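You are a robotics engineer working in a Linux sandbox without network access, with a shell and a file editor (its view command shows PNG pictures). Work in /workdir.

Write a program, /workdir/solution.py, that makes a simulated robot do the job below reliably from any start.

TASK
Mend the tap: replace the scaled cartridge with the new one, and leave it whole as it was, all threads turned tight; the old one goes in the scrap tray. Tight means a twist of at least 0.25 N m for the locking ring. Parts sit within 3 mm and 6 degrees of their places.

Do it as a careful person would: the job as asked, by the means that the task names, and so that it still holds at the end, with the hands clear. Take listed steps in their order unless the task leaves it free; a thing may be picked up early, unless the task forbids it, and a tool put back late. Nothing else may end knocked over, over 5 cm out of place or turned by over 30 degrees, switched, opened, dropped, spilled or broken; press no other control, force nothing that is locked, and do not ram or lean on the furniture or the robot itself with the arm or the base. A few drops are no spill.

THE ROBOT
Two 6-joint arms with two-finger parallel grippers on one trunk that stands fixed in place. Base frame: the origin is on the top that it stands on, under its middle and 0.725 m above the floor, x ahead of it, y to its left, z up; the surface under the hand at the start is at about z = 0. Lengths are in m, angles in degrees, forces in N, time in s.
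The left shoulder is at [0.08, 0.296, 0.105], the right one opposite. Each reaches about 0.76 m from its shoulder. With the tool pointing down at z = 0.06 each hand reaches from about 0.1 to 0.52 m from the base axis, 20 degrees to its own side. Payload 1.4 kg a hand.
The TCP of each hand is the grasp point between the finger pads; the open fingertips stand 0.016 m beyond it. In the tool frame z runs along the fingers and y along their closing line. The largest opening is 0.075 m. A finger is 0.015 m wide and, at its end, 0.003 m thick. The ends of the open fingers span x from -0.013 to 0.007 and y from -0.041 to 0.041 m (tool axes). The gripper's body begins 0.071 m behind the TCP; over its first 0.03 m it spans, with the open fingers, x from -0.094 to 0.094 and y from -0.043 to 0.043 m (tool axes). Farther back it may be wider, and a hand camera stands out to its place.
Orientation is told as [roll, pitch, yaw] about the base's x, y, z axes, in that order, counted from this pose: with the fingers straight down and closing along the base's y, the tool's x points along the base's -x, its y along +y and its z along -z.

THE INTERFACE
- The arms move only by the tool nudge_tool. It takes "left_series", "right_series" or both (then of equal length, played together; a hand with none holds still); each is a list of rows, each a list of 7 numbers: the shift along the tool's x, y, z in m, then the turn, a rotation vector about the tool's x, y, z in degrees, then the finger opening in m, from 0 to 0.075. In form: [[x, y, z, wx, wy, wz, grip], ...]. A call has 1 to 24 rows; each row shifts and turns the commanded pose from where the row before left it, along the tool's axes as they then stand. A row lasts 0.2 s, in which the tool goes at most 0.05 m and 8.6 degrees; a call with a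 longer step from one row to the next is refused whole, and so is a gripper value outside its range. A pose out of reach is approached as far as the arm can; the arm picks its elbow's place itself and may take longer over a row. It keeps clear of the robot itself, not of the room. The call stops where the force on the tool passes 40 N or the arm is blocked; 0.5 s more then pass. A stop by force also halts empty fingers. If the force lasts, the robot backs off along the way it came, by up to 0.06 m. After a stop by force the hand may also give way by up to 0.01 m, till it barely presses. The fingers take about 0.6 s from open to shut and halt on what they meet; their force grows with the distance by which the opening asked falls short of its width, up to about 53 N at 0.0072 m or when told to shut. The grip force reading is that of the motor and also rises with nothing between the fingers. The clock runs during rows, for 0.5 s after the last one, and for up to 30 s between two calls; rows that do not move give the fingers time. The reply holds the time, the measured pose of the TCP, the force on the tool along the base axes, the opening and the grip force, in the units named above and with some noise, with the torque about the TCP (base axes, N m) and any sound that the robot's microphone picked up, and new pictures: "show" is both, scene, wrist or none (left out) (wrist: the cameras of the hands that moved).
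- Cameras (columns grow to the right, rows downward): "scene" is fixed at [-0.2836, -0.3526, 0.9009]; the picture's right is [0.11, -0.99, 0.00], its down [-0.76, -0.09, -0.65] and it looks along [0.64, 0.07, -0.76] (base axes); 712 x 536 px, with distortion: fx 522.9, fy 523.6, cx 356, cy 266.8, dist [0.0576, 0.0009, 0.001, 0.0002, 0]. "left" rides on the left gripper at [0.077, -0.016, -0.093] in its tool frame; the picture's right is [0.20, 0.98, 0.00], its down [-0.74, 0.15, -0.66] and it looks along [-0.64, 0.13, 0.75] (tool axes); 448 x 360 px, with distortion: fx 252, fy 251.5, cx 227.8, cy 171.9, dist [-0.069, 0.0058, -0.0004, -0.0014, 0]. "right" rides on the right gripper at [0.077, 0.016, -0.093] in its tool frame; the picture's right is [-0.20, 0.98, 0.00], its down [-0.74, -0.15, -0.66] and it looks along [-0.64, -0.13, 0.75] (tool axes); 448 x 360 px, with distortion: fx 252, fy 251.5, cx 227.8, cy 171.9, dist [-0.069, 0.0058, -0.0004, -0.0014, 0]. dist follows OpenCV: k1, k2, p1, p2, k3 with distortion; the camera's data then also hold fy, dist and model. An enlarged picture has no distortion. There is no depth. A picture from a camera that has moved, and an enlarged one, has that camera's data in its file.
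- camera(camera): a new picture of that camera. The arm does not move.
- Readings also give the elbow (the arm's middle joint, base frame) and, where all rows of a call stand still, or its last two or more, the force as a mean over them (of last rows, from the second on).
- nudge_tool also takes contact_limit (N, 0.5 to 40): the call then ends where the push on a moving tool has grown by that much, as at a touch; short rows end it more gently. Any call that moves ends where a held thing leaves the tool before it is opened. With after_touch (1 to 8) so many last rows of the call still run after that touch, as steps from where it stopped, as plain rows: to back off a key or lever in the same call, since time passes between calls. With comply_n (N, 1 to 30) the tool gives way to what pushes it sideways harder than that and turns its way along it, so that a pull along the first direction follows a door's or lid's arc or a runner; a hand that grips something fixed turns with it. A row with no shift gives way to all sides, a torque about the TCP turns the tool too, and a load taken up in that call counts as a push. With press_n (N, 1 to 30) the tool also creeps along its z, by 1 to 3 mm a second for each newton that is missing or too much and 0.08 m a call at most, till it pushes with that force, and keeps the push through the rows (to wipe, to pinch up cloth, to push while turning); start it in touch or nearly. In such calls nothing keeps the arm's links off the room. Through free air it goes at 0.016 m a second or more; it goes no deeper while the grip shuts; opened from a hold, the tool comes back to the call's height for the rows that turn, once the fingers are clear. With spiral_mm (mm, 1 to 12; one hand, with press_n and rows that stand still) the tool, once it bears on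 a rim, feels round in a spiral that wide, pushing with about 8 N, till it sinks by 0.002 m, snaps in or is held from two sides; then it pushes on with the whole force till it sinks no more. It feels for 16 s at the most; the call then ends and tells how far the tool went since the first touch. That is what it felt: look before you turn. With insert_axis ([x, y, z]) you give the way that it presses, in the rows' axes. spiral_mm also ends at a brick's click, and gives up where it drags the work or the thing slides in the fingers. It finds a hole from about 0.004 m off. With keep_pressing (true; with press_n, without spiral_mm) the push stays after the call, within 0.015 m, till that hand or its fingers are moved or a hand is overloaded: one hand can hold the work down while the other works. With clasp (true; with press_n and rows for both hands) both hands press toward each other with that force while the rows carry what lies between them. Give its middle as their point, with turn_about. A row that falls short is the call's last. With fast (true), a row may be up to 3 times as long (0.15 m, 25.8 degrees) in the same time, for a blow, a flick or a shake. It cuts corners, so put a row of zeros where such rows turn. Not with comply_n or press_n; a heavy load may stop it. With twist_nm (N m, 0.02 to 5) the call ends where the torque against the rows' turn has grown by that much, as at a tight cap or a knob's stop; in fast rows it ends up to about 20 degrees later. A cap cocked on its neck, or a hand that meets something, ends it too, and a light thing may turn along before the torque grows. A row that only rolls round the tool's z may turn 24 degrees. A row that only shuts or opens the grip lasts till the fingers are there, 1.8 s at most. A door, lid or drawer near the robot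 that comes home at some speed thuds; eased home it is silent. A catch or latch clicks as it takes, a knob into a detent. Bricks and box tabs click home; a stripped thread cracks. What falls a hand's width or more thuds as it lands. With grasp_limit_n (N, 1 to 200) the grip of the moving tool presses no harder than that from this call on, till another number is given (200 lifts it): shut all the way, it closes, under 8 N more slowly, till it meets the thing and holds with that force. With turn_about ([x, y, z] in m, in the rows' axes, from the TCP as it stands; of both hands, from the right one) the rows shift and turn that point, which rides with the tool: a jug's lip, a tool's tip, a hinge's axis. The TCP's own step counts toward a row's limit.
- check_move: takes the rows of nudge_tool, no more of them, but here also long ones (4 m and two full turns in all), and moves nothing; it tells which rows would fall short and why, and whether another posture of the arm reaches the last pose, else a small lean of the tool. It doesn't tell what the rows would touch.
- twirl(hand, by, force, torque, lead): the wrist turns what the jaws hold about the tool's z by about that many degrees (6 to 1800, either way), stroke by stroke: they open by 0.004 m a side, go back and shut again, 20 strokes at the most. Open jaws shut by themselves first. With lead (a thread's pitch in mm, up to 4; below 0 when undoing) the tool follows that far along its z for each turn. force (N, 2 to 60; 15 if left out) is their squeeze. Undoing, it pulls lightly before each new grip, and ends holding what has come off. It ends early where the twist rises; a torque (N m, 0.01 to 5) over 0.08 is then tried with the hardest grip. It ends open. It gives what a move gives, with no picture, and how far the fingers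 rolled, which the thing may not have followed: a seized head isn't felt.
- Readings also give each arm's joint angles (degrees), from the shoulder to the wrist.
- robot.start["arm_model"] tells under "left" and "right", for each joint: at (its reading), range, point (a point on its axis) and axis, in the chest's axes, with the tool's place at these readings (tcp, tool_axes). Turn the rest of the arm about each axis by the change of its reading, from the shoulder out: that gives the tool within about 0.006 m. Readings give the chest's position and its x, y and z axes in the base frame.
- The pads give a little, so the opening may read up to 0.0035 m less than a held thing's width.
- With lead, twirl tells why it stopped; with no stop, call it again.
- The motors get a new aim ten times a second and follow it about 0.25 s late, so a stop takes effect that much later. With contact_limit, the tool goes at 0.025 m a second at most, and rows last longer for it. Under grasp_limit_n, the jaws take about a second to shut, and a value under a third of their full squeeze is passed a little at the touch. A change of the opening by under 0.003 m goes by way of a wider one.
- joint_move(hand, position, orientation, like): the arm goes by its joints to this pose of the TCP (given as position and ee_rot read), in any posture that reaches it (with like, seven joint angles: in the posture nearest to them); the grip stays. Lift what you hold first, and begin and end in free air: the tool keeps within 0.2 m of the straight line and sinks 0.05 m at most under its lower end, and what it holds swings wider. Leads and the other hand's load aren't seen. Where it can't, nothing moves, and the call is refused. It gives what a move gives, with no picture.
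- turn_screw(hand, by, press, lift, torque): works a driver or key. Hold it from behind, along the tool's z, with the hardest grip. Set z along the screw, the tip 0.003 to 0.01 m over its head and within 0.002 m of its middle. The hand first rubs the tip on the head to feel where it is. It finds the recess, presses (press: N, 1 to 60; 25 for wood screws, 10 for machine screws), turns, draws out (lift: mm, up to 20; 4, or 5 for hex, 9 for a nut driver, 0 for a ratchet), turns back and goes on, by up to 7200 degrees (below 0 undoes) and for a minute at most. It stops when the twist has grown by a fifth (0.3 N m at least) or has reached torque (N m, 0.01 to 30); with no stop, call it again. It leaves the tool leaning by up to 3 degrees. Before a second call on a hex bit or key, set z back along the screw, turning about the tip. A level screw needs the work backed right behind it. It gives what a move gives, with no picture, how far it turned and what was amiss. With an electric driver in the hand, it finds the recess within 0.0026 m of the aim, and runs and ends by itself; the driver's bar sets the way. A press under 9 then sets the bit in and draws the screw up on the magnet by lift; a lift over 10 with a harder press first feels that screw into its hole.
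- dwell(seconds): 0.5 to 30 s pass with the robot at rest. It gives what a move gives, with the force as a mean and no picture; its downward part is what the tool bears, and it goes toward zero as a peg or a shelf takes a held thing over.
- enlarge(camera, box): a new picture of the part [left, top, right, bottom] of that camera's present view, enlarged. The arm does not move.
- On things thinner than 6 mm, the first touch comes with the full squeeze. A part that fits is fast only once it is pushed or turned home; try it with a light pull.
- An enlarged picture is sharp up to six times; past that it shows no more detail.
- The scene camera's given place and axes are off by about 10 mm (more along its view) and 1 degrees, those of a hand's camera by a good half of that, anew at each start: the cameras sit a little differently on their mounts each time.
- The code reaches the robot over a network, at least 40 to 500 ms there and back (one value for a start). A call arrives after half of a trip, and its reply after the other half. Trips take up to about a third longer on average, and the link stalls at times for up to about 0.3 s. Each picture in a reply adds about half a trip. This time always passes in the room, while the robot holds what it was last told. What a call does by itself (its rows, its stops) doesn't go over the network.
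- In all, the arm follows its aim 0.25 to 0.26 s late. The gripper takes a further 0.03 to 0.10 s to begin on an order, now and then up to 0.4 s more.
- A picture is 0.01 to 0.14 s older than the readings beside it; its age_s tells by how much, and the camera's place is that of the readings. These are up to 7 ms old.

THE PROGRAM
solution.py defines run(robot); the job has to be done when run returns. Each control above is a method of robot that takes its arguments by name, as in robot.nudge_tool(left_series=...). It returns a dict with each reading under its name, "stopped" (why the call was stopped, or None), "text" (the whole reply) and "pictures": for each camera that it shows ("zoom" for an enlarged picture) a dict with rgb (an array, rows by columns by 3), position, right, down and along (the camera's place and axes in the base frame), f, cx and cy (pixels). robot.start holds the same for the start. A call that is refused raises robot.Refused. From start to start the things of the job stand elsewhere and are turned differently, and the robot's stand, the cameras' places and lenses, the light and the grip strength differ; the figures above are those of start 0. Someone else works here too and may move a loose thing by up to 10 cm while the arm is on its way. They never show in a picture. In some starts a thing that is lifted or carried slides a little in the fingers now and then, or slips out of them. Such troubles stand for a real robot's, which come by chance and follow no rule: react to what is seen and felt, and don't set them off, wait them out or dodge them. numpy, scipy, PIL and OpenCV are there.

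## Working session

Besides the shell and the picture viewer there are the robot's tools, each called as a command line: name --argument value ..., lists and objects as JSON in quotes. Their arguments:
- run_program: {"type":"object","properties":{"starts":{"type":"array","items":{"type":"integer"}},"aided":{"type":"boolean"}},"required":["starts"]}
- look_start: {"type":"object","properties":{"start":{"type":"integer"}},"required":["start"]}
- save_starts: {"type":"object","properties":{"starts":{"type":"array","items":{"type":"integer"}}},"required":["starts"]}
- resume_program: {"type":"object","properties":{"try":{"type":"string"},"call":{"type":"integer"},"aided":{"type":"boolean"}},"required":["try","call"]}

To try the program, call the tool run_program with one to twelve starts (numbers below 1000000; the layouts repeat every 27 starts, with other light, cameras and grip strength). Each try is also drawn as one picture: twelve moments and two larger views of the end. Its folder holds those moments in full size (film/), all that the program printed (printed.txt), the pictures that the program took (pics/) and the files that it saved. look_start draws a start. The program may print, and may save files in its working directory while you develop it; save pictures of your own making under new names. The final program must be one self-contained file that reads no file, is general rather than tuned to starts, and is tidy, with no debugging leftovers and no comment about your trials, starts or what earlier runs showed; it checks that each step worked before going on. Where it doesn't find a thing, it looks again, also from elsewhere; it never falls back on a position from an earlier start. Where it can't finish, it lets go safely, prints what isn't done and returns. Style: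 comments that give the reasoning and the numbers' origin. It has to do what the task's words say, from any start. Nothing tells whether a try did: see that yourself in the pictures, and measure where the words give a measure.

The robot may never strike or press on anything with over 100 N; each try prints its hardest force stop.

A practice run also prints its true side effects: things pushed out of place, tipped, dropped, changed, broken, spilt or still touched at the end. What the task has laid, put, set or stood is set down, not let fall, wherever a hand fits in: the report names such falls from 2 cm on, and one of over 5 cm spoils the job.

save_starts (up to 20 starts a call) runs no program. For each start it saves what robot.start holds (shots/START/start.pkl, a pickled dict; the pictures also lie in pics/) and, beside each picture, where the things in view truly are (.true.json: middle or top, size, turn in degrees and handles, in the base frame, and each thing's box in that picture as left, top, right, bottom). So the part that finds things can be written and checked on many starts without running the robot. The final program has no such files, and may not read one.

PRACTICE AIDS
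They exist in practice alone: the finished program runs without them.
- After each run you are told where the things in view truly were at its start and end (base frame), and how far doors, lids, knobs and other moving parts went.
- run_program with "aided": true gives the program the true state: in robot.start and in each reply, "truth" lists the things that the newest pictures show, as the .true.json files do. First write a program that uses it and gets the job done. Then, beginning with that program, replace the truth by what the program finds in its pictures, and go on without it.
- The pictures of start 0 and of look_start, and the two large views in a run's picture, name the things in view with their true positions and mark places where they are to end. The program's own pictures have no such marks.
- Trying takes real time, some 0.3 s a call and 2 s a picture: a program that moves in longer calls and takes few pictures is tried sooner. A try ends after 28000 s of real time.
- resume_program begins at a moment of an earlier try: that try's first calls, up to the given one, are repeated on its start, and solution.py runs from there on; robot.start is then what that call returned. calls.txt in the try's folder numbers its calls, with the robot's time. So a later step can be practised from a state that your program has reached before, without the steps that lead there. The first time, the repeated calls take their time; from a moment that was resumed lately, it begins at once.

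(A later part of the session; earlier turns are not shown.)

```bash
cd /workdir; cat dev/s2_fit.py
```

```text
# ---------------------------------------------------------------------------- outlines
# An outline is a function of the camera's place, in the thing's own frame, and gives a list
# of Edges. Its sizes are in millimetres.

class Edges:
    """Points on an edge, with the edge's direction and its outward side at each."""

    def __init__(self, points, along, outward, kind, seen=True):
        self.points, self.kind = points, kind
        self.along = np.broadcast_to(along, points.shape)
        self.outward = np.broadcast_to(outward, points.shape)
        self.seen = np.broadcast_to(seen, len(points)).copy()


def corner(eye, points, out, face, kind, bevel=0.0, sharp=False):
    """Where an upright wall meets a level face that looks up (1) or down (-1).

    A sharp corner shows if either of the two is in sight. Any other one shows only against
    the background, where the rays graze it.
    """
    along, diagonal = np.cross(UP, out), out + face * UP
    rays = eye - points + bevel * diagonal
    normals = unit(np.cross(rays, along))
    normals *= np.sign((normals * diagonal).sum(1))[:, None]
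    wall, lid = (rays * out).sum(1) > 0, rays[:, 2] * face > 0
    return Edges(eye - rays + bevel * normals, along, normals, kind, wall | lid if sharp else wall ^ lid)


def side(eye, start, end, low, high, bevel, kind, count):
    """The upper and the lower edge of a slab's side, which runs anticlockwise from start to end."""
    points = np.linspace([*start, 0], [*end, 0], count + 2)[1:-1]
    out = np.cross(unit(points[-1] - points[0]), UP)
    return [corner(eye, points + UP * z, out, face, kind, bevel) for z, face in ((low, -1), (high, 1))]


def rim(eye, radius, z, face, kind, count, bevel=0.0, sharp=False, at=(0, 0)):
    """The upper (1) or lower (-1) rim of an upright cylinder."""
    out = compass(count)
    return corner(eye, out * radius + [*at, z], out, face, kind, bevel, sharp)


def circle(eye, radius, z, face, kind, count, at=(0, 0)):
    """A circle on a level face: a hole, a dot or the foot of a neck."""
    out = compass(count)
    return Edges(out * radius + [*at, z], np.cross(UP, out), out, kind, (eye[2] - z) * face > 0)


def flanks(eye, radius, low, high, kind, count):
    """The two straight edges of an upright cylinder."""
    distance = length(eye[:2])
    angle = np.arctan2(eye[1], eye[0]) + np.arccos(min(1, radius / distance)) * np.repeat([-1, 1], count)
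    out = np.stack([np.cos(angle), np.sin(angle), 0 * angle], 1)
    heights = np.tile(np.linspace(low, high, count), 2)
    return Edges(out * radius + np.outer(heights, UP), UP, out, kind, distance > radius)


def behind_post(edges, eye, radius, low, high):
    """Mark as unseen what an upright cylinder on the axis hides."""
    for edge in edges:
        points, ray = edge.points, eye - edge.points
        span = np.sort((np.array([low, high]) - points[:, 2:]) / (ray[:, 2:] + 1e-9), 1)
        first, last = np.maximum(span[:, 0], 0), np.minimum(span[:, 1], 1)
        nearest = -(points[:, :2] * ray[:, :2]).sum(1) / (length(ray[:, :2]) ** 2 + 1e-9)
        gap = length((points + np.clip(nearest, first, last)[:, None] * ray)[:, :2])
        edge.seen &= (first >= last) | (gap > radius)
    return edges


def behind_box(edges, eye, low, high):
    """Mark as unseen what a box with these corners hides."""
    for edge in edges:
        span = np.sort((np.array([low, high])[:, None] - edge.points) / (eye - edge.points + 1e-9), 0)
        edge.seen &= np.maximum(span[0].max(1), 0) >= np.minimum(span[1].min(1), 1)
    return edges


def placed(outline, eye, pose):
    """The edges of a thing that has this pose on another."""
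    axes, at = pose[:3, :3], place(pose) / MM
    return [Edges(edge.points @ axes.T + at, edge.along @ axes.T, edge.outward @ axes.T, edge.kind, edge.seen)
            for edge in outline((eye - at) @ axes)]


def stem_outline(eye):
    return [flanks(eye, 4.42, 48, 63, "any", 6), rim(eye, 4.42, 65.8, 1, "any", 16, 2.5)]


def neck_outline(eye):
    neck = [rim(eye, 12, 46, 1, "bright", 32, 1.1), flanks(eye, 12, 41, 44, "bright", 2)]
    return behind_post(neck, eye, 5.5, 46.1, 67) + behind_post(stem_outline(eye), eye, 11.5, 36, 45.5)


def cartridge_outline(eye, body, collar, foot):
    edges = [rim(eye, 17.5, foot, -1, body, 48), flanks(eye, 17.5, 9, 33, body, 10),
             rim(eye, 17.5, 35.4, 1, body, 48, 1.1), circle(eye, 12, 35.4, 1, collar, 32)]
    behind_post(behind_post(edges, eye, 11.9, 35.5, 47), eye, 5.5, 46, 67)
    return edges + behind_post(neck_outline(eye), eye, 17.5, 0, 35)


def new_cartridge_outline(eye):
    return cartridge_outline(eye, "blue", "not blue", 7.35)  # the blue begins over a white foot


def old_cartridge_outline(eye):
    return cartridge_outline(eye, "any", "bright", 0)


def ring_outline(eye):
    return [rim(eye, 25, 26, 1, "any", 64, sharp=True), rim(eye, 25, 0, -1, "any", 64, sharp=True),
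            flanks(eye, 25, 2, 23, "any", 6), circle(eye, 13, 26, 1, "any", 40), circle(eye, 21.5, 0, -1, "any", 40)]


def dome_outline(eye):
    return [rim(eye, 28.5, 33.15, 1, "any", 64, 4.15), rim(eye, 28.5, 0, -1, "any", 64, sharp=True),
            flanks(eye, 28.5, 2, 29, "any", 6), circle(eye, 12.96, 35.4, 1, "any", 40), circle(eye, 26, 0, -1, "any", 40)]


def handle_outline(eye):
    """The hub, the lever along -y, and the blue and the red dot on it."""
    hub = [rim(eye, 21.35, 24.8, 1, "any", 64, 1.5), rim(eye, 22, 0, -1, "any", 32, sharp=True)]
    edges = behind_box(hub, eye, (-13, -79, 16), (13, -14, 26))
    corners = [(-10.8, -26), (-10.8, -77.85), (10.8, -77.85), (10.8, -26)]
    for start, end, count in zip(corners, corners[1:], (14, 6, 14)):
        edges += behind_post(side(eye, start, end, 17.3, 25.5, 3, "any", count), eye, 22, 0, 25)
    return edges + [circle(eye, 3, 25.9, 1, kind, 16, (x, -62.85)) for x, kind in ((5, "blue"), (-5, "red"))]


def plate_outline(eye):
    """The blue plate, its two lugs along x and their bolts, as far as the tap's body leaves them in view."""
    edges = []
    for sign in (1, -1):
        for start, end, top, count in (((45, -45), (45, -14), 6, 10), ((45, 14), (45, 45), 6, 10),
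                                       ((45, 45), (-45, 45), 6, 30), ((49, -12.15), (67.45, -12.15), 3.8, 7),
                                       ((67.45, -12.15), (67.45, 12.15), 3.8, 8), ((67.45, 12.15), (49, 12.15), 3.8, 7)):
            edges += side(eye, sign * np.array(start), sign * np.array(end), 0, top, 1.3, "blue", count)
        edges.append(rim(eye, 4.5, 6.8, 1, "bright", 12, at=(sign * 57.3, 0)))
    behind_box(edges, eye, (-43, -43, 0), (43, 43, 6))
    behind_box(edges, eye, (-19, -103, 18), (19, 0, 54))  # the spout
    return behind_post(edges, eye, 32, 0, 62)


# One finger, going round from its inner root over the tip to its outer root; y counts from the pad.
FINGER = np.array([[-26.2, 0.4, -10.5], [-5.1, -0.1, 13.4], [5.6, 0.2, 14.2],
                   [6.5, 2.6, 13.9], [6.6, 7.5, -13.5], [6.7, 19.9, -43.6]])


def fingers_outline(eye, opening):
    edges = []
    for sign in (-1, 1):
        corners = (FINGER + [0, opening / MM / 2, 0]) * [1, sign, 1]
        for start, end, count in zip(corners, corners[1:], (14, 5, 2, 10, 10)):
            points, along = np.linspace(start, end, count + 2)[1:-1], unit(end - start)
            edges.append(Edges(points, along, unit(-sign * np.cross(points - eye, along)), "dark"))
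    return edges


def finger_points(opening):
    """The corners of the two fingers up to their roots, in the tool's frame."""
    corners = np.vstack([FINGER, [[7, 35, -70], [-40, 0, -45]]]) * MM + [0, opening / 2, 0]
    return corners, corners * [1, -1, 1]


BODY = np.array([[x, y, z] for x in np.linspace(-0.094, 0.094, 7) for y in (-0.043, 0, 0.043)
                 for z in (-0.071, -0.101)])  # the gripper's, as the robot's description gives it


def hand_points(opening):
    """Points on the fingers and on the gripper's body, in the tool's frame."""
    fingers = finger_points(opening)
    midway = [(corners + np.roll(corners, 1, 0))[[1, 4, 5]] / 2 for corners in fingers]
    return np.vstack([*fingers, *midway, BODY])


# ---------------------------------------------------------------------------- fitting

def project(view, outline, pose):
    """For each kind of edge: its points that are in sight, their pixels and their outward normals."""
    edges = outline(apply(inverse(pose), view.eye) / MM)
    for kind in sorted({edge.kind for edge in edges if edge.seen.any()}):
        points, along, outward = (MM * np.concatenate([getattr(edge, name)[edge.seen] for edge in edges
                                                       if edge.kind == kind])
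                                  for name in ("points", "along", "outward"))
        pixels, ahead, outside = (view.pixels(apply(pose, points + 0.1 * step)) for step in (0, along, outward))
        normals = unit(ahead - pixels + 1e-9)[:, ::-1] * [1, -1]
        yield kind, points, pixels, normals * np.sign((normals * (outside - pixels)).sum(1))[:, None]


def nearest_rise(image, pixels, normals, reach):
    """How far along each normal the image rises most, near ones preferred, and how steeply."""
    steps = np.arange(-np.ceil(reach) - 4, np.ceil(reach) + 5)
    lines = pixels[:, None] + steps[None, :, None] * normals[:, None]
    across = (normals[:, ::-1] * [1, -1])[:, None]
    profile = sum(sample(image, lines + k * across) for k in (-1.5, 0, 1.5)) / 3
    slope = ndimage.gaussian_filter1d(profile, 1.0, axis=1, order=1)
    if slope.ndim == 3:
        slope = length(slope)
    worth = slope * np.exp(-0.5 * (steps / (1.2 * reach)) ** 2) * (np.abs(steps) <= reach)
    worth *= slope >= ndimage.maximum_filter1d(slope, 3, axis=1)
    line, best = np.arange(len(pixels)), np.clip(np.argmax(worth, 1), 1, len(steps) - 2)
    before, peak, after = (slope[line, best + k] for k in (-1, 0, 1))
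    between = np.clip(0.5 * (before - after) / np.minimum(before - 2 * peak + after, -1e-6), -1, 1)
    return steps[best] + between, worth[line, best]


def slide(view, outline, pose, offsets, cell):
    """How well an outline matches the picture at each of these offsets."""
    blur = max(1, round(0.6 * cell * view.scale(place(pose))))
    score, count = np.zeros(len(offsets)), 0
    for kind, points, pixels, normals in project(view, outline, pose):
        if kind == "any":
            x, y = normals.T
            normals = np.stack([x * x - y * y, 2 * x * y], 1)
        field = sample(view.edge_field(kind, blur), view.pixels(apply(pose, points) + offsets[:, None]))
        score += np.minimum((field * normals).sum(2), 1).sum(1)
        count += len(points)
    return score / np.sqrt(count + 1)


def fit(view, outline, guess, play, reach=0.005, pivot=None):
    """Move an outline onto the edges in a picture.

    play is how far the guess may be off along and about the axes of the pivot (its own, if
    none is given). Returns the pose, and which share and number of the points in sight lie
    on an edge of the picture.
    """
    pivot = guess if pivot is None else pivot
    play, change = np.array(play, float), np.zeros(6)
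    scale = view.scale(place(guess))

    def posed(change):
        step = change * play
        return pivot @ shift(*step[:3]) @ turn(*step[3:]) @ inverse(pivot) @ guess

    def misses(change):
        return ((view.pixels(apply(posed(change), points)) - targets) * normals).sum(1)

    for search in np.clip(np.geomspace(reach, 0.0007, 6) * scale, 1.5, 60):
        found = []
        for kind, points, pixels, normals in project(view, outline, posed(change)):
            offset, slope = nearest_rise(view.contrast(kind), pixels, normals, search)
            # The cameras' grain gives slopes of up to 1.5 grey levels a pixel.
            weight = np.clip((slope - 1.5) / 3, 0, 1)
            keep = view.shows(pixels, 3)
            found.append([item[keep] for item in (points, pixels + offset[:, None] * normals, normals, weight)])
        points, targets, normals, weights = (np.concatenate(item) for item in zip(*found))
        if len(points) < 12:
            return guess, 0.0, 0
        for tolerance in np.maximum(0.5, search * np.array([0.6, 0.6, 0.25, 0.25, 0.25])):
            miss = misses(change)
            slopes = np.stack([(misses(change + 1e-3 * axis) - miss) / 1e-3 for axis in np.eye(6)], 1)
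            # Wrong edges fade out; neighbouring points err alike, so four count as one.
            weight = weights / (1 + (miss / tolerance) ** 2) ** 2 / tolerance ** 2 / 4
            change -= np.linalg.solve(slopes.T @ (weight[:, None] * slopes) + np.eye(6),
                                      slopes.T @ (weight * miss) + change)
    matched = (np.abs(misses(change)) < max(0.7, 0.0003 * scale)) & (weights > 0)
    return posed(change), matched.mean(), matched.sum()


def merit(result):
    """Of two fits the better one has the larger share of its points on edges, and more of them."""
    _, share, count = result
    return share ** 2 * count


def seek(view, outline, guesses, spans, play, axes=np.eye(4), cell=0.002):
    """Slide each guess through a box with these axes, fit from the best places, and return the best fit."""
    offsets = lattice(spans, cell) @ axes[:3, :3].T
    scores, fits = np.array([slide(view, outline, guess, offsets, cell) for guess in guesses]), []
    while len(fits) < 6 and np.isfinite(scores).any():  # mirror images in the chrome make false optima
        which, where = np.unravel_index(np.argmax(scores), scores.shape)
        scores[which, length(offsets - offsets[where]) < 1.5 * cell] = -np.inf
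        pose = shift(*offsets[where]) @ guesses[which]
        fits.append(fit(view, outline, pose, play, 1.5 * cell, frame(axes[:3, :3], place(pose))))
    return max(fits, key=merit)


# ---------------------------------------------------------------------------- the parts

def around(pose, radius, height):
    """Points on a cylinder that stands at this pose."""
    foot = compass(24) * radius
    return apply(pose, np.vstack([foot, foot + UP * height]))


def swing(hold):
    """The angle from the fingers to the held part's axis; 0 when it is held from straight above."""
    return np.copysign(180 - tilt(hold), hold[0, 2])


def endwise(hold):
    """Whether the fingers close on the part's foot and top, and not on its sides."""
    return abs(hold[1, 2]) > 0.7


class Part:
    """A part of the tap. Its frame is at the middle of its foot; sizes are given in millimetres.

    posts: upright cylinders (y, radius, low, high) that together hold it, the gripped one first.
    grip: the TCP's height over the foot, such that the fingertips, 16 mm lower, stay clear of
    the table, the spout and the thread. seat: the foot's height on the tap. entry: the foot's height
    where the part begins to be guided. falls: the tilts at which it can lie when toppled.
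    covers: cylinders (radius, low, high) that hide or confuse its edges when it is on the tap.
    """

    def __init__(self, name, outline, posts, grip, seat, entry, falls, covers):
        self.name, self.outline, self.falls, self.covers = name, outline, falls, covers
        self.grip, self.seat, self.entry = grip * MM, seat * MM, entry * MM
        self.blocks = [around(shift(0, y, low), radius, high - low) for y, radius, low, high in np.array(posts) * MM]
        self.points, self.middle = np.vstack(self.blocks), self.blocks[0].mean(0)
        self.radius, self.height = posts[0][1] * MM, self.points[:, 2].max()

    def width(self, hold):
        return self.height if endwise(hold) else 2 * self.radius

    def seated_outline(self, eye):
        edges = self.outline(eye)
        for cover in self.covers:
            behind_post(edges, eye, *cover)
        return edges

    def resting(self, turned, spot):
        """The pose in which the part, turned so, rests on the table with its middle over a spot."""
        lowest = apply(turned, self.points)[:, 2].min()
        return shift(*spot - [*apply(turned, self.middle)[:2], lowest]) @ turned

    def turns(self, tilts):
        """The ways in which it can be turned at these tilts, as far as they look different.

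        On its side the handle rolls 8 degrees, until the lever's edge lies on the table too.
        """
        return [turn(z=yaw) @ turn(y=angle) @ turn(z=8 * np.sin(np.radians(angle))) for angle in tilts
                for yaw in range(0, 360, 6 if self is HANDLE else 15 if angle == 90 else 360)]


CARTRIDGE = dict(posts=[(0, 17.5, 0, 36), (0, 12, 36, 46), (0, 4.5, 46, 66)], grip=41, seat=42, entry=62,
                 falls=[90], covers=[(22, -50, 20)])
OLD = Part("scaled cartridge", old_cartridge_outline, **CARTRIDGE)
NEW = Part("new cartridge", new_cartridge_outline, **CARTRIDGE)
RING = Part("locking ring", ring_outline, [(0, 25, 0, 26)], grip=22, seat=53.8, entry=67,
            falls=[90, 180], covers=[(12.5, 0, 34), (5.5, 0, 54)])
DOME = Part("cover dome", dome_outline, [(0, 28.5, 0, 36)], grip=24, seat=52.8, entry=82,
            falls=[90, 180], covers=[(29.5, -50, 1), (13.5, 0, 36), (5.5, 0, 56)])
HANDLE = Part("handle", handle_outline, [(0, 22, 0, 26)] + [(y, 14, 16, 26) for y in (-33, -50, -67)],
              grip=22, seat=89, entry=108, falls=[90, -90, 180], covers=[])


def tap_outline(stack, doubtful=None):
    """The outline of the tap with parts on it at these poses; a doubtful one only hides."""
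    def outline(eye):
        edges = plate_outline(eye)
        if DOME not in stack:
            edges.append(circle(eye, 28, 52, 1, "brass", 64))
            behind_post(edges, eye, 22, 53, 63)  # the thread
        for part, pose in stack.items():
            behind_post(edges, eye, part.radius / MM + 2, pose[2, 3] / MM, (pose[2, 3] + part.height) / MM + 2)
        if HANDLE in stack:
            behind_box(edges, eye, (-14, -81, 104), (14, 0, 117))
        # A feature high on the axis pins down the tilt far better than the flat plate does.
        top = HANDLE if HANDLE in stack else next(iter(stack), doubtful)
        if top is not doubtful:
            shown = handle_outline if top is HANDLE else stem_outline if RING in stack else neck_outline
            edges += placed(shown, eye, stack[top])
        return edges
    return outline


# ---------------------------------------------------------------------------- searching

def peaks(score, spacing, least, count):
    """The cells of the highest local maxima."""
    cells = np.argwhere((score >= ndimage.maximum_filter(score, spacing)) & (score > least))
    return [tuple(cell) for cell in sorted(cells, key=lambda cell: -score[tuple(cell)])[:count]]


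TABLE_CELL = 0.005
TABLE = grid((0.25, 0), 0.85, TABLE_CELL)  # all that the arms can reach


def blue_spots(view):
    """Places on the table with something blue. The leaflet's drawings have no wood round them."""
    blue, wood = (view.from_above(view.colour(name), TABLE + UP * 0.01) for name in ("blue", "wood"))
    blue, wood = ndimage.gaussian_filter(blue, 2.0), ndimage.uniform_filter(wood, 25)
    return [TABLE[cell] for cell in peaks(blue * (wood > 0.15), 9, 0.12, 5)]


def odd_spots(view):
    """Places with a small patch that is unlike the table or the tray round it."""
    ground = np.maximum(view.colour("wood"), view.colour("red"))
    odd, ground = (view.from_above(image, TABLE + UP * 0.02) for image in (1 - ground, ground))
    patch = ndimage.gaussian_filter(odd, 2.0) - ndimage.uniform_filter(odd, 19)
    return [TABLE[cell] for cell in peaks(patch * (ndimage.uniform_filter(ground, 19) > 0.4), 9, 0.1, 30)]


def guess_tap(view, near):
    """Where about this place the plate's shape best matches the blue; it may be half a turn off."""
    cell = 0.002
    area = grid(near, 0.16, cell, 0.005)
    image = view.from_above(view.colour("blue") - 0.5 * view.colour("wood"), area).astype(np.float32)
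    spots = grid((0, 0), 0.084, cell).reshape(-1, 3)
    best = (-np.inf, None)
    for yaw in range(0, 360, 6):
        local = apply(turn(z=-yaw), spots) / MM
        x, y = np.abs(local[:, :2]).T
        outside = np.minimum(np.maximum(x - 45, y - 45), np.maximum(x - 67, y - 12))
        # Chrome mirrors both blue and wood, so what lies behind the tap tells nothing.
        marks = [Edges(local + UP * 5, UP, UP, "blue", outside < 14)]
        eye = apply(turn(z=-yaw), view.eye - near) / MM
        behind_box(behind_post(marks, eye, 29, 0, 110), eye, (-15, -100, 20), (15, 0, 116))
        pattern = (np.where(outside < 0, 1, -0.5) * marks[0].seen).reshape(-1, int(len(spots) ** 0.5))
        score = cv2.matchTemplate(image, pattern.astype(np.float32), cv2.TM_CCORR) / np.abs(pattern).sum() ** 0.5
        row, column = np.array(np.unravel_index(np.argmax(score), score.shape)) + len(pattern) // 2
        if score.max() > best[0]:
            best = (score.max(), shift(*area[row, column, :2]) @ turn(z=yaw))
    return best[1]


def measure_tap(view, guess, stack):
    """Fit the whole tap to a rough guess. Returns its pose, or None if the picture does not bear it out."""
    fits = []
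    for flip in (0, 180):  # the plate is alike both ways round: the handle decides
        guesses = [guess @ turn(z=flip + yaw) for yaw in (-8, 0, 8)]
        pose = seek(view, tap_outline(stack, HANDLE), guesses, (0.018, 0.018, 0), [0.012] * 3 + [3, 3, 6], cell=0.003)[0]
        fits.append(fit(view, tap_outline(stack), pose, [0.004] * 3 + [1.5] * 3, 0.004))
    support = [count - count * (1 / share - 1) if count else 0 for _, share, count in fits]  # hits less misses
    pose, share, count = fits[np.argmax(support)]
    return pose if share > 0.5 and count > 50 and np.ptp(support) > 20 else None


def has_colour(view, part, pose):
    """Tell the parts of like shape apart: only the ring is brass and only the new cartridge blue."""
    inside = np.vstack([part.middle + (part.blocks[0] - part.middle) * size for size in (0.6, 0.85)])
    name, owner = ("blue", NEW) if part in (OLD, NEW) else ("brass", RING)
    return (sample(view.colour(name), view.pixels(apply(pose, inside))[None]).mean() > 0.25) == (part is owner)


def measure_loose(view, part, spot, level):
    """Fit a part that stands or lies on the table within 3 cm of a spot. Returns its pose or None."""
    def best(tilts, play):
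        guesses = [part.resting(level @ turned, spot) for turned in part.turns(tilts)]
        return seek(view, part.outline, guesses, (0.03, 0.03, 0), [0.008] * 3 + play, level, 0.003)

    found = best([0], [2.5, 2.5, 4])
    if found[1] < 0.8:
        toppled = best(part.falls, [2.5, 2.5, 8])
        found = toppled if merit(toppled) > 1.3 * merit(found) else found
    pose, share, count = found
    return pose if share > 0.5 and count > 35 and has_colour(view, part, pose) else None


def measure_tray(view):
    """The middle of the largest red patch with wood beside it, and which share of the tray that is."""
    area = TABLE + UP * 0.015
    red, wood = (view.from_above(view.colour(name), area) > 0.5 for name in ("red", "wood"))
    beside_wood = ndimage.uniform_filter(wood * 1.0, 9) > 0.3
    labels, count = ndimage.label(ndimage.binary_propagation(red & beside_wood, mask=ndimage.binary_closing(red)))
    if not count:
        return None, 0.0
    patch = area[labels == 1 + np.argmax(np.bincount(labels.ravel())[1:])][:, :2].astype(np.float32)
    middle, _, _ = cv2.minAreaRect(patch)
    return np.array([*middle, 0.0]), cv2.contourArea(cv2.convexHull(patch)) / (0.13 * 0.11)
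```

```bash
cd /workdir; cat dev/s3_arm.py
```

```text
# ---------------------------------------------------------------------------- the robot

WIDE_OPEN = 0.075
HIGH = 0.165  # the TCP's height on the way: a held part passes 25 mm over whatever stands on the table


class Camera:
    """One of the robot's cameras."""

    def __init__(self, robot, name):
        self.robot, self.name = robot, name
        self.wide = View(robot.start["pictures"][name])

    def shoot(self, box=None):
        """A new picture; with a box, an enlarged one of that part of the view."""
        if box is None:
            return View(self.robot.camera(camera=self.name)["pictures"][self.name])
        reply = self.robot.enlarge(camera=self.name, box=[int(round(edge)) for edge in box])
        return View(reply["pictures"]["zoom"], self.wide.wood)

    def look(self):
        self.wide = self.shoot()
        return self.wide

    def level(self, point):
        """How a thing that stands upright at a point is turned, by this camera's readings."""
        return np.eye(4)

    def levelled(self):
        """The last wide picture, with the camera's pose righted as far as its error is known."""
        return self.wide

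    def zoom(self, points):
        """An enlarged picture that holds these points, as far as the camera sees them."""
        size = self.wide.size
        pixels = np.clip(self.wide.pixels(points), 0, size)
        low, high = pixels.min(0), pixels.max(0)
        half = size / 2 * np.clip(((high - low) / size).max(), 1 / 6, 1)  # sharp up to six times
        middle = np.clip((low + high) / 2, half, size - half)
        return self.shoot([*(middle - half), *(middle + half)])


class Arm(Camera):
    """An arm with its hand and the camera on it."""

    def __init__(self, robot, name):
        super().__init__(robot, name)
        self.reply = robot.start
        self.opening = WIDE_OPEN  # as ordered
        self.held = None          # the part between the fingers,
        self.hold = None          # its pose in the tool's frame,
        self.grasped = None       # and the opening at which they met it
        self.snaps = 0            # how many snaps were heard while this arm moved
        self.inward = 1 if name == "right" else -1  # the sense of a swing toward the other arm
        self.read_pose()
        self.sag = np.zeros(3)    # the tilt of what is upright, by the readings at a bearing of 0
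        self.mount = self.given_mount = inverse(self.pose) @ self.wide.pose  # the camera's pose on the tool
        self.calibrated = False
        model, joints = robot.start["arm_model"][name], [0, 1, 3, 4, 5, 6]  # the third one is a dummy
        chest = np.array(robot.start["chest position"])
        self.rest, self.limits = np.array(model["at"])[joints], np.array(model["range"])[joints]
        self.pivots, self.axes = np.array(model["point"])[joints] + chest, unit(np.array(model["axis"])[joints])
        self.rest_pose = frame(Rotation.from_matrix(np.array(model["tool_axes"]).T).as_matrix(), model["tcp"] + chest)
        self.base = self.pivots[0] * [1, 1, 0]

    # ---- seeing

    def read_pose(self):
        axes = Rotation.from_euler("xyz", self.reply[self.name + "_ee_rot"], degrees=True).as_matrix()
        self.pose = frame(axes @ HANGING, self.reply[self.name + "_position"])

    @property
    def width(self):
        return self.reply[self.name + "_opening"]

    def shoot(self, box=None):
        for _ in range(3):
            view = super().shoot(box)
            if length(angles(inverse(view.pose) @ self.pose @ self.given_mount)) < 0.7:
                break
            self.play([self.row()] * 3)  # it has moved since the last reading: a stretched arm sways for a while
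        view.pose = self.pose @ self.mount
        if self.calibrated:
            for finger in finger_points(self.width):
                view.hide(apply(self.pose, finger))
        return view

    def zoom(self, points):
        self.wide.pose = self.pose @ self.mount
        return super().zoom(points)

    def note_level(self, upright):
        """Learn the arm's sag from the measured pose of an upright thing. It swings round with the arm."""
        self.sag = apply(turn(z=-heading(place(upright) - self.base)), np.degrees(np.cross(UP, upright[:3, 2])))

    def level(self, point):
        return turn(*apply(turn(z=heading(point - self.base)), self.sag))

    def levelled(self):
        view = copy(self.wide)
        view.pose = about(place(self.pose), inverse(self.level(place(self.pose)))) @ view.pose
        return view

    def mask_held(self, view):
        if self.held:
            for block in self.held.blocks:
                view.hide(apply(self.pose @ self.hold, block))
        return view

    def calibrate(self):
        """Find where the camera truly sits, some 6 mm off its given place, from the open fingers."""
        if self.calibrated:
            return
        view = self.shoot([100, 90, 348, 290])  # where the fingers show
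        view.pose = self.given_mount

        def outline(eye):
            return fingers_outline(eye, self.width)

        guesses = [shift(*view.pose[:3, 2] * depth) for depth in np.arange(-4, 5) * 0.007]
        tool, share, _ = seek(view, outline, guesses, (0.016, 0.016, 0), [0.004, 0.004, 0.006, 0.6, 0.6, 0.6], view.pose)
        if share > 0.75:
            self.mount, self.calibrated = inverse(tool) @ self.given_mount, True

    # ---- reach

    def reaches(self, pose):
        """Whether the joints can take this pose with 2 degrees to spare, by damped Newton steps."""
        joints = self.rest.astype(float)
        joints[[0, 5]] = self.polar(pose)[[0, 5]] * [self.inward, -self.inward]  # the arms are mirror images
        for _ in range(30):
            chain, pivots, axes = np.eye(4), [], []
            for pivot, axis, angle in zip(self.pivots, self.axes, joints - self.rest):
                pivots.append(apply(chain, pivot))
                axes.append(chain[:3, :3] @ axis)
                chain = chain @ about(pivot, turn(*axis * angle))
            tool = chain @ self.rest_pose
            error = np.r_[place(pose) - place(tool), 0.2 * np.radians(angles(pose @ inverse(tool)))]
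            if length(error) < 1e-4:
                return bool(np.all((joints > self.limits[:, 0] + 2) & (joints < self.limits[:, 1] - 2)))
            slopes = np.hstack([np.cross(axes, place(tool) - pivots), 0.2 * np.array(axes)])
            step = np.degrees(np.linalg.solve(slopes @ slopes.T + 1e-5 * np.eye(6), slopes @ error))
            joints += step * min(1, 20 / np.abs(step).max())
        return False

    def polar(self, pose):
        """Bearing, radius and height from the arm's base; then outward lean, side lean and roll."""
        offset = place(pose) - self.base
        bearing = heading(offset)
        axes = (turn(z=-bearing) @ pose)[:3, :3] @ HANGING
        pitch, lean, roll = Rotation.from_matrix(axes).as_euler("YXZ", degrees=True)
        return np.array([bearing, length(offset[:2]), offset[2], -pitch, lean, roll])

    def from_polar(self, bearing, radius, z, outward, lean=0.0, roll=0.0):
        return (shift(*self.base) @ turn(z=bearing) @ shift(radius, 0, z)
                @ turn(y=-outward) @ turn(x=lean) @ turn(z=roll) @ frame(HANGING))

    def leaned(self, pose, point=None):
        """The pose, leaned outward about a point as little as brings it in reach: pointing
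        straight down, the hand gets no higher than 0.16 and no farther than 0.45."""
        point = place(pose) if point is None else point
        axis = np.cross(unit((place(pose) - self.base) * [1, 1, 0]), UP)
        for angle in [0, 1, 2, 3, *range(5, 60, 3)]:
            tried = about(point, turn(*axis * angle)) @ pose
            if self.reaches(tried):
                return tried
        return pose

    def above(self, pose):
        """The pose at the height of travel over another."""
        bearing, radius, z, outward, _, roll = self.polar(pose)
        return self.leaned(self.from_polar(bearing, radius, max(z, HIGH), max(outward, 10), 0, roll))

    def route(self, start, goal):
        """Poses that lead up, in, round, out and down: a swing at over 0.25 could brush the leaflet."""
        first, last = self.polar(self.above(start)), self.polar(self.above(goal))
        stations = [self.polar(start), first, last, self.polar(goal)]
        if abs(last[0] - first[0]) > 15 or abs(last[5] - first[5]) > 40:
            radius = np.clip(min(first[1], last[1]), 0.18, 0.25)
            stations[2:2] = [np.array([end[0], radius, HIGH, 12, 0, end[5]]) for end in (first, last)]
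        poses = []
        for a, b in zip(stations, stations[1:]):
            pace = (np.abs(b - a) / [8, 0.04, 0.04, 8, 8, 8]).max()
            pace = max(pace, abs(b[0] + b[5] - a[0] - a[5]) / 8)
            poses += [self.from_polar(*step) for step in np.linspace(a, b, int(pace + 0.9) + 1)[1:]]
        return poses

    def free(self, poses):
        """Whether the robot would let the hand follow these poses without meeting its own body."""
        kept = [pose for k, pose in enumerate(poses) if k % 3 == 0 or k >= len(poses) - 10][-24:]
        try:
            return "short" not in self.robot.check_move(**{self.name + "_series": self.rows(kept, 9, 999)})["text"]
        except self.robot.Refused:
            return False

    # ---- moving

    def rows(self, poses, step, spin):
        """Rows that lead from the present pose through these, in steps of at most this size."""
        rows, now = [], self.pose
        for pose in poses:
            origin, change = now, inverse(now) @ pose
            count = max(1, int(np.ceil(max(length(place(change)) / step, length(angles(change)) / spin))))
            for share in np.arange(1, count + 1) / count:
                then = origin @ shift(*place(change) * share) @ turn(*angles(change) * share)
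                rows.append(self.row(*place(inverse(now) @ then), *angles(inverse(now) @ then)))
                now = then
        return rows

    def row(self, x=0, y=0, z=0, wx=0, wy=0, wz=0):
        return [float(value) for value in (x, y, z, wx, wy, wz, self.opening)]

    def play(self, rows, **options):
        """Run rows. Returns whether a limit given among the options stopped them."""
        for first in range(0, len(rows), 24):
            self.reply = self.robot.nudge_tool(**{self.name + "_series": rows[first:first + 24]}, **options)
            self.read_pose()
            self.snaps += "snap" in self.reply["text"]
            # The pads give 3.5 mm at most.
            if self.held and (abs(self.width - self.grasped) > 0.004 or "left the tool" in self.reply["text"]):
                raise Trouble(f"the {self.held.name} slipped")
            if self.reply["stopped"]:
                if "contact_limit" in options or "twist_nm" in options:
                    return True
                raise Trouble(f"the {self.name} hand was stopped: {self.reply['stopped']}")
        return False

    def move(self, poses, step=0.045, **options):
        return self.play(self.rows(poses, step, 8.5), **options)

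    def settle(self, goal, tolerance=0.001, tries=3, step=0.02):
        """Go to a pose; whether that took a move. Friction leaves the hand short, so order the rest anew."""
        for done in range(tries):
            miss = inverse(self.pose) @ goal
            if length(place(miss)) < tolerance and length(angles(miss)) < 800 * tolerance:
                return done > 0
            self.move([goal], step)
        return True

    def rise(self, step, point, pace=0.008):
        """Go up by a step: straight at first, then leaning about a point as far as the reach requires."""
        goal = self.leaned(shift(*step) @ self.pose, point + step)
        self.move([shift(*step * 0.6) @ self.pose, goal], pace)
        self.settle(goal, 0.005, 1)

    def travel(self, goal):
        self.move(self.route(self.pose, goal) or [goal])
        if length(place(self.pose) - place(goal)) > 0.025:
            self.move([goal])
        if length(place(self.pose) - place(goal)) > 0.025:
            raise Trouble(f"the {self.name} hand cannot get to where it is needed")

    def press(self, direction, depth, force):
        """Go along a direction until the hand stalls against something; whether it did."""
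        line, stalled = self.pose, False
        while not stalled and (place(self.pose) - place(line)) @ direction < depth:
            before = place(self.pose) @ direction
            ahead = before - place(line) @ direction + (force + 10) * MM  # the arm gives about 1 mm a newton
            self.move([shift(*direction * ahead) @ line], 0.004, contact_limit=force)
            # A stop alone proves nothing, for the joints' friction shows in the force too.
            stalled = place(self.pose) @ direction - before < 0.0012
        return stalled

    def open(self, opening):
        self.held, self.opening = None, min(opening, WIDE_OPEN)
        self.play([self.row()])

    def close(self, part, pose, force=30):
        """Shut the fingers on a part that stands at this pose."""
        hold = inverse(self.pose) @ pose
        self.opening = 0.0
        self.play([self.row()], grasp_limit_n=force)
        if abs(self.width - part.width(hold) + 0.001) > 0.004:
            self.open(part.width(hold) + 0.016)
            raise Trouble(f"the fingers did not close on the {part.name}")
        # The pads centre the part between them and turn it square to them.
        axis = hold[:3, 2]
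        hold = turn(*np.degrees(np.cross(axis, unit(axis * ([0, 1, 0] if endwise(hold) else [1, 0, 1]))))) @ hold
        self.held, self.hold, self.grasped = part, shift(y=-apply(hold, part.middle)[1]) @ hold, self.width

    def still_holds(self, least):
        """After a slip, let the fingers close on what is left; whether that is at least this wide."""
        part, self.held = self.held, None
        self.play([self.row()] * 5)
        if self.width > least:
            self.held, self.grasped = part, self.width
        return self.held is not None
```

```bash
cd /workdir; sed -n 1,300p dev/s4_job.py
```

```text
# ---------------------------------------------------------------------------- the job

MOST_LEAN = 40  # leaning farther, the gripper's body would come within 10 mm of the table


def swing(hold):
    """The angle from the fingers to the held part's axis; 0 when it is held from straight above."""
    return np.degrees(np.arctan2(hold[0, 2], -hold[2, 2]))


class Job:
    def __init__(self, robot):
        self.robot = robot
        self.scene = Camera(robot, "scene")
        self.arms = [Arm(robot, "right"), Arm(robot, "left")]  # the working arm comes first
        self.tap = None  # the tap's pose, as the working arm last saw it
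        self.stack = {part: shift(z=part.seat) for part in (OLD, RING, DOME, HANDLE)}  # poses on the tap, from below
        self.loose = {}  # the poses of the parts on the table
        self.tray = None
        self.bare = np.zeros(TABLE.shape[:2], bool)  # where the table has been seen to be bare

    @property
    def arm(self):
        return self.arms[0]

    def pose_of(self, part):
        return self.tap @ self.stack[part] if part in self.stack else self.loose[part]

    def place_of(self, part):
        """The point of the table under a part's middle."""
        return apply(self.pose_of(part), part.middle) * [1, 1, 0]

    def level(self, camera, point):
        """What is truly level, as a camera sees it over a point: the working arm's sag swings round with it."""
        if camera is not self.arm:
            return np.eye(4)
        sag = np.degrees(np.cross(UP, self.tap[:3, 2]))
        return turn(*apply(turn(z=heading(point - camera.base) - heading(place(self.tap) - camera.base)), sag))

    # ---- finding things

    def look(self, camera):
        """A wide picture, which also adds to the map of the bare table."""
        view = camera.look()
        if camera is not self.scene:
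            camera.mask_held(view)
        self.bare |= view.from_above(view.colour("wood"), TABLE) > 0.5
        return view

    def look_round(self, arms):
        """Yields cameras with new pictures: the fixed one, then each hand's from several bearings."""
        self.look(self.scene)
        yield self.scene
        for arm in arms:
            self.make_way(arm)
            for bearing in (0, 35, -40, 70) if arm is self.arm else (0, -40, 35):
                self.lookout(arm, bearing * arm.inward)
                for camera in (arm, self.scene):  # the arm that moved may have been in the scene camera's way
                    self.look(camera)
                    yield camera

    def lookout(self, arm, bearing):
        """Draw the hand in; from there its camera sees far across the table."""
        pose = arm.from_polar(bearing, 0.18, HIGH, 14)
        if length(place(pose) - place(arm.pose)) > 0.025:
            arm.travel(pose)
        if not arm.held:
            arm.calibrate()

    def make_way(self, arm):
        for other in self.arms:
            if other is not arm:
                self.lookout(other, 0)

    def hover(self, arm, point):
        """Look at a place from the height of travel; 6 cm short of it, it shows ahead of the fingertips."""
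        self.make_way(arm)
        bearing, radius = arm.polar(shift(*point))[:2]
        for roll in (0, -60 * arm.inward, 60 * arm.inward):
            pose = arm.above(arm.from_polar(bearing, np.clip(radius - 0.06, 0.15, 0.5), HIGH, 10, 0, roll))
            if arm.free(arm.route(arm.pose, pose)):
                arm.travel(pose)
                break
        else:
            self.lookout(arm, np.clip(bearing, -75, 75))
        if not arm.held:
            arm.calibrate()
        return self.look(arm)

    def see_tap(self, camera):
        for spot in blue_spots(camera.wide)[:3]:
            guess = guess_tap(camera.wide, spot)
            view = camera.zoom(np.vstack([around(guess, 0.085, 0), around(guess, 0.06, 0.115)]))
            pose = measure_tap(view, guess, self.stack)
            if pose is not None:
                return pose
        return None

    def find_tap(self):
        for camera in self.look_round(list(self.arms)):
            rough = self.see_tap(camera)
            if rough is not None:
                self.arms.sort(key=lambda arm: apart(arm.base, place(rough)))
                self.hover(self.arm, place(rough))
                self.tap = self.see_tap(self.arm)
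                with suppress(Trouble):  # the handle must show, or the tap may be half a turn off
                    if self.tap is not None and self.arm.calibrated and self.see_on_tap(HANDLE) is not None:
                        return
        raise Trouble("the tap was not found")

    def see_tray(self, view, least):
        """Note the tray's place if at least this share of it shows; whether it does."""
        middle, share = measure_tray(view)
        if share > least:
            self.tray = middle
        return share > least

    def find_tray(self):
        if not any(self.see_tray(camera.wide, 0.6) for camera in self.look_round(self.arms)):
            raise Trouble("the scrap tray was not found")

    def see_loose(self, camera, part):
        """Look for a part in a camera's last wide picture, first where it was last; whether it is there."""
        spots = blue_spots(camera.wide) if part is NEW else odd_spots(camera.wide)
        if part in self.loose:
            last = self.place_of(part)
            spots = sorted(spots + [last], key=lambda spot: apart(spot, last))
        spots = [spot for spot in spots
                 if apart(spot, place(self.tap)) > 0.045 and camera.wide.shows(camera.wide.pixels(spot + UP * 0.02))]
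        for spot in spots[:7]:
            view = camera.zoom(around(shift(*spot), 0.1 if part is HANDLE else 0.065, 0.04))
            pose = measure_loose(view, part, spot, self.level(camera, spot))
            if pose is not None and apart(place(pose), place(self.tap)) > 0.04:
                self.loose[part] = pose
                return True
        return False

    def search(self, part):
        """Search the whole table for a part."""
        if not any(self.see_loose(camera, part) for camera in self.look_round(self.arms)):
            raise Trouble(f"the {part.name} was not found")

    def locate(self, arm, part):
        """Find a loose part from close by. It may have been moved, or have rolled away."""
        for _ in range(3):
            aim = self.place_of(part)
            self.hover(arm, aim)
            if not self.see_loose(arm, part):
                self.search(part)
            elif apart(aim, self.place_of(part)) < 0.06:
                return
        raise Trouble(f"the {arm.name} hand cannot see the {part.name}")

    def track_tap(self, doubtful=None):
        """Measure the tap anew, since the readings' error changes with the arm's posture."""
        arm = self.arm
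        stack = self.stack if doubtful is None else {**self.stack, doubtful: shift(z=doubtful.seat)}
        view = arm.mask_held(arm.zoom(np.vstack([around(self.tap, 0.08, 0), around(self.tap, 0.035, 0.12)])))
        pose, share, count = seek(view, tap_outline(stack, doubtful), [self.tap], (0.014, 0.014, 0.01),
                                  [0.004] * 3 + [1] * 3, self.tap)
        if share < 0.45 or count < 25:
            raise Trouble("the tap is not to be seen where it was")
        self.tap = pose
        return view

    def track_loose(self, arm, part):
        pose = self.loose[part]
        view = arm.zoom(apply(pose, part.middle + (part.points - part.middle) * 1.6))
        guesses = [pose @ turn(z=yaw) for yaw in ((0, -5, 5) if part is HANDLE else (0,))]
        pose, share, _ = seek(view, part.outline, guesses, [0.012] * 3, [0.003] * 3 + [1.2, 1.2, 3])
        if share < 0.4:
            raise Trouble(f"the {part.name} is not where it was")
        self.loose[part] = pose

    def track_held(self, arm):
        """Measure how the part sits in the fingers; whether it shows. It may have slid or swung about the pads."""
        part, play = arm.held, [0.002, 0.0005, 0.002, 0.7, 3, 3]
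        view = arm.zoom(apply(arm.pose @ arm.hold, part.middle + (part.points - part.middle) * 1.6))
        found = fit(view, part.outline, arm.pose @ arm.hold, play, 0.002, arm.pose)
        guesses = [arm.pose @ turn(y=angle) @ arm.hold @ turn(z=yaw)
                   for angle in (0, -10, 10, -20, 20) for yaw in ((0, -6, 6) if part is HANDLE else (0,))]
        moved = seek(view, part.outline, guesses, (0.008, 0, 0.026), play, arm.pose)
        pose, share, _ = moved if merit(moved) > 1.15 * merit(found) else found
        if share > 0.4:
            arm.hold = inverse(arm.pose) @ pose
        return share > 0.4

    def see_on_tap(self, part):
        """The pose on the tap of its top part, or None if it is not there."""
        view = self.track_tap(doubtful=part)
        yaws = range(-12, 13, 4) if part is HANDLE else (0,)
        guesses = [self.tap @ shift(z=part.seat + 0.012) @ turn(z=yaw) for yaw in yaws]
        pose, share, count = seek(view, part.seated_outline, guesses, (0, 0, 0.016),
                                  [0.0006, 0.0006, 0.003, 0.7, 0.7, 4], self.tap)
        least = 0.45  # without the part, the tap's own edges match a third of its outline,
        if share < least:  # and over half if it may be askew, as it can be after a fall
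            guesses = [self.tap @ shift(z=part.entry) @ turn(*axis * angle) @ turned for axis in compass(6)
                       for angle in (8, 22) for turned in part.turns([0])[::2]]
            pose, share, count = seek(view, part.seated_outline, guesses, (0.009, 0.009, 0.018),
                                      [0.003] * 3 + [6] * 3, self.tap, 0.003)
            least = 0.6
        return inverse(self.tap) @ pose if share > least and count > 20 and has_colour(view, part, pose) else None

    # ---- planning

    def obstacles(self, but):
        """Upright cylinders (x, y, radius, top) round the tap and all parts but one."""
        # The plate with its lugs, the body, the thread and the spout.
        posts = [(0, 68, 7), (0, 29, 52), (0, 22, 62)] + [(y, 17, 55) for y in (-40, -55, -70, -85)]
        blocks = [around(self.tap @ shift(y=y), radius, top) for y, radius, top in np.array(posts) * MM]
        for part in {*self.stack, *self.loose} - {but}:
            blocks += [apply(self.pose_of(part), block) for block in part.blocks]
        return np.array([[*block.mean(0)[:2], apart(block, block.mean(0)).max(), block[:, 2].max()] for block in blocks])

    def choose(self, arm, part, pose, holds, suits=lambda hold: True):
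        """Of these holds, the best that suits and with which the arm can come down on a part at this pose."""
        things, ranked = self.obstacles(part), []
        floor = 0.0 if apart(place(pose), place(self.tap)) < 0.03 else apply(pose, part.points)[:, 2].min()
        for hold in holds:
            tool = pose @ inverse(hold)
            hand = apply(tool, hand_points(2 * part.radius + 0.014))
            gap = np.maximum(apart(hand[:, None], things) - things[:, 2], hand[:, None, 2] - things[:, 3]).min()
            roll = abs(arm.polar(tool)[5])
            if roll < 112 and gap > 0.002 and hand[:, 2].min() > floor + 0.003:
                cost = abs(swing(hold)) / 8 + roll / 100 - min(gap, 0.012) / 0.008 - self.plate_in_view(arm, tool)
                ranked.append((cost, hold))
        ranked.sort(key=lambda entry: entry[0])
        for margin in (0.007, 0.002):  # what the closer look may still change
            usable = (hold for _, hold in ranked if arm.reaches(pose @ inverse(hold)) and suits(hold))
            for hold in islice(usable, 20):
                tool = pose @ inverse(hold)
                if arm.free(arm.route(arm.pose, tool) + [shift(*step * margin) @ tool for step in compass(4) - UP / 2]):
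                    return hold
        return None

    def plate_in_view(self, arm, tool):
        """Which share of the plate's edge the camera sees of a hand at the tap; the spout hides some."""
        if apart(place(tool), place(self.tap)) > 0.03:
            return 0.0
        eye = apply(inverse(self.tap) @ tool, place(arm.given_mount)) / MM
        return sum(edge.seen.sum() for edge in plate_outline(eye)) / 168

    def holds(self, part):
        """Ways to hold a part where it is: the fingers close level across its axis, and lean along that."""
        pose = self.pose_of(part)
        lowest = 0.021  # of the TCP, for the fingertips to clear the table at any lean
        along = part.grip if tilt(pose) < 45 else min(part.grip, 0.024) if tilt(pose) < 135 else part.height - lowest
        point = apply(pose, UP * along)
        point[2] = max(point[2], apply(pose, part.points)[:, 2].min() + lowest)
        for yaw in (60, 75, 90, 105, 120, 255, 270, 285) if part is HANDLE else range(0, 360, 15):  # clear of the lever
            for lean in range(-180, 180, 10):
                axes = (pose @ turn(z=yaw) @ turn(y=lean))[:3, :3] @ HANGING
                if axes[2, 2] < -np.cos(np.radians(MOST_LEAN + 5)) and abs(axes[2, 1]) < 0.2:
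                    yield inverse(frame(axes, point)) @ pose

    def stances(self, arm, part, hold, spot, slack):
        """Poses of the tool in which a part, held so, rests at a spot within slack degrees.

        It stands upright if the hand can lean far enough. Else it is turned a quarter of the
        way there, and laid across the arm's line, so that the next grip can lean either way.
        """
        rest = next(rest for rest in (0, 90, -90, 180, -180) if abs(rest - swing(hold)) < MOST_LEAN + 15)
        least = np.clip(rest - swing(hold), -MOST_LEAN, MOST_LEAN)
        for lean in np.arange(least, min(least + slack, MOST_LEAN + 4) + 0.1, 4):
            for roll in (90, -90, 0) if rest else (0, -45, 45, -90, 90):
                tool = self.level(arm, spot) @ turn(z=heading(spot - arm.base) + roll) @ turn(y=-lean) @ frame(HANGING)
                tool = part.resting(frame((tool @ hold)[:3, :3]), spot) @ inverse(hold)
                if arm.reaches(tool) and arm.reaches(shift(z=0.012) @ tool):
                    yield tool

    def free_spot(self, arms, part, spoilt):
        """The best bare place within easy reach of these arms: roomy, far from the table's edge, near the tap."""
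        room = ndimage.distance_transform_edt(self.bare) * TABLE_CELL
        things = self.obstacles(part)
        gap = (apart(TABLE[:, :, None], things) - things[:, 2]).min(2)
        gap = np.minimum(gap, apart(TABLE, (0, 0)) - 0.09)  # the mast, and the hand's own breadth
        gap = np.minimum(gap, apart(TABLE, self.tray) - 0.085)
        worth = np.minimum(gap, 0.1) + 0.7 * np.minimum(room, 0.09) - 0.15 * apart(TABLE, place(self.tap))
        for arm in arms:
            radius = apart(TABLE, arm.base)
            worth -= 0.4 * np.abs(radius - 0.27) + (radius > 0.41) + (TABLE[..., 0] < arm.base[0] + 0.07)
        for spot in spoilt:
            worth -= apart(TABLE, spot) < 0.04
        for cell in peaks(np.where((gap > 0.055) & (room > 0.01), worth, -1), 5, -0.5, 1):
            return TABLE[cell]
        raise Trouble(f"found no room for the {part.name}")

    # ---- handling

    def upward(self, part):
        """The way along which a part is reached for and lifted."""
        return self.tap[:3, 2] if part in self.stack else UP

    def pick_up(self, arm, part, hold):
        """Come down round a part, measuring it anew on the way, grip it and lift it clear."""
        def measure():
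            return self.track_tap() if part in self.stack else self.track_loose(arm, part)
```

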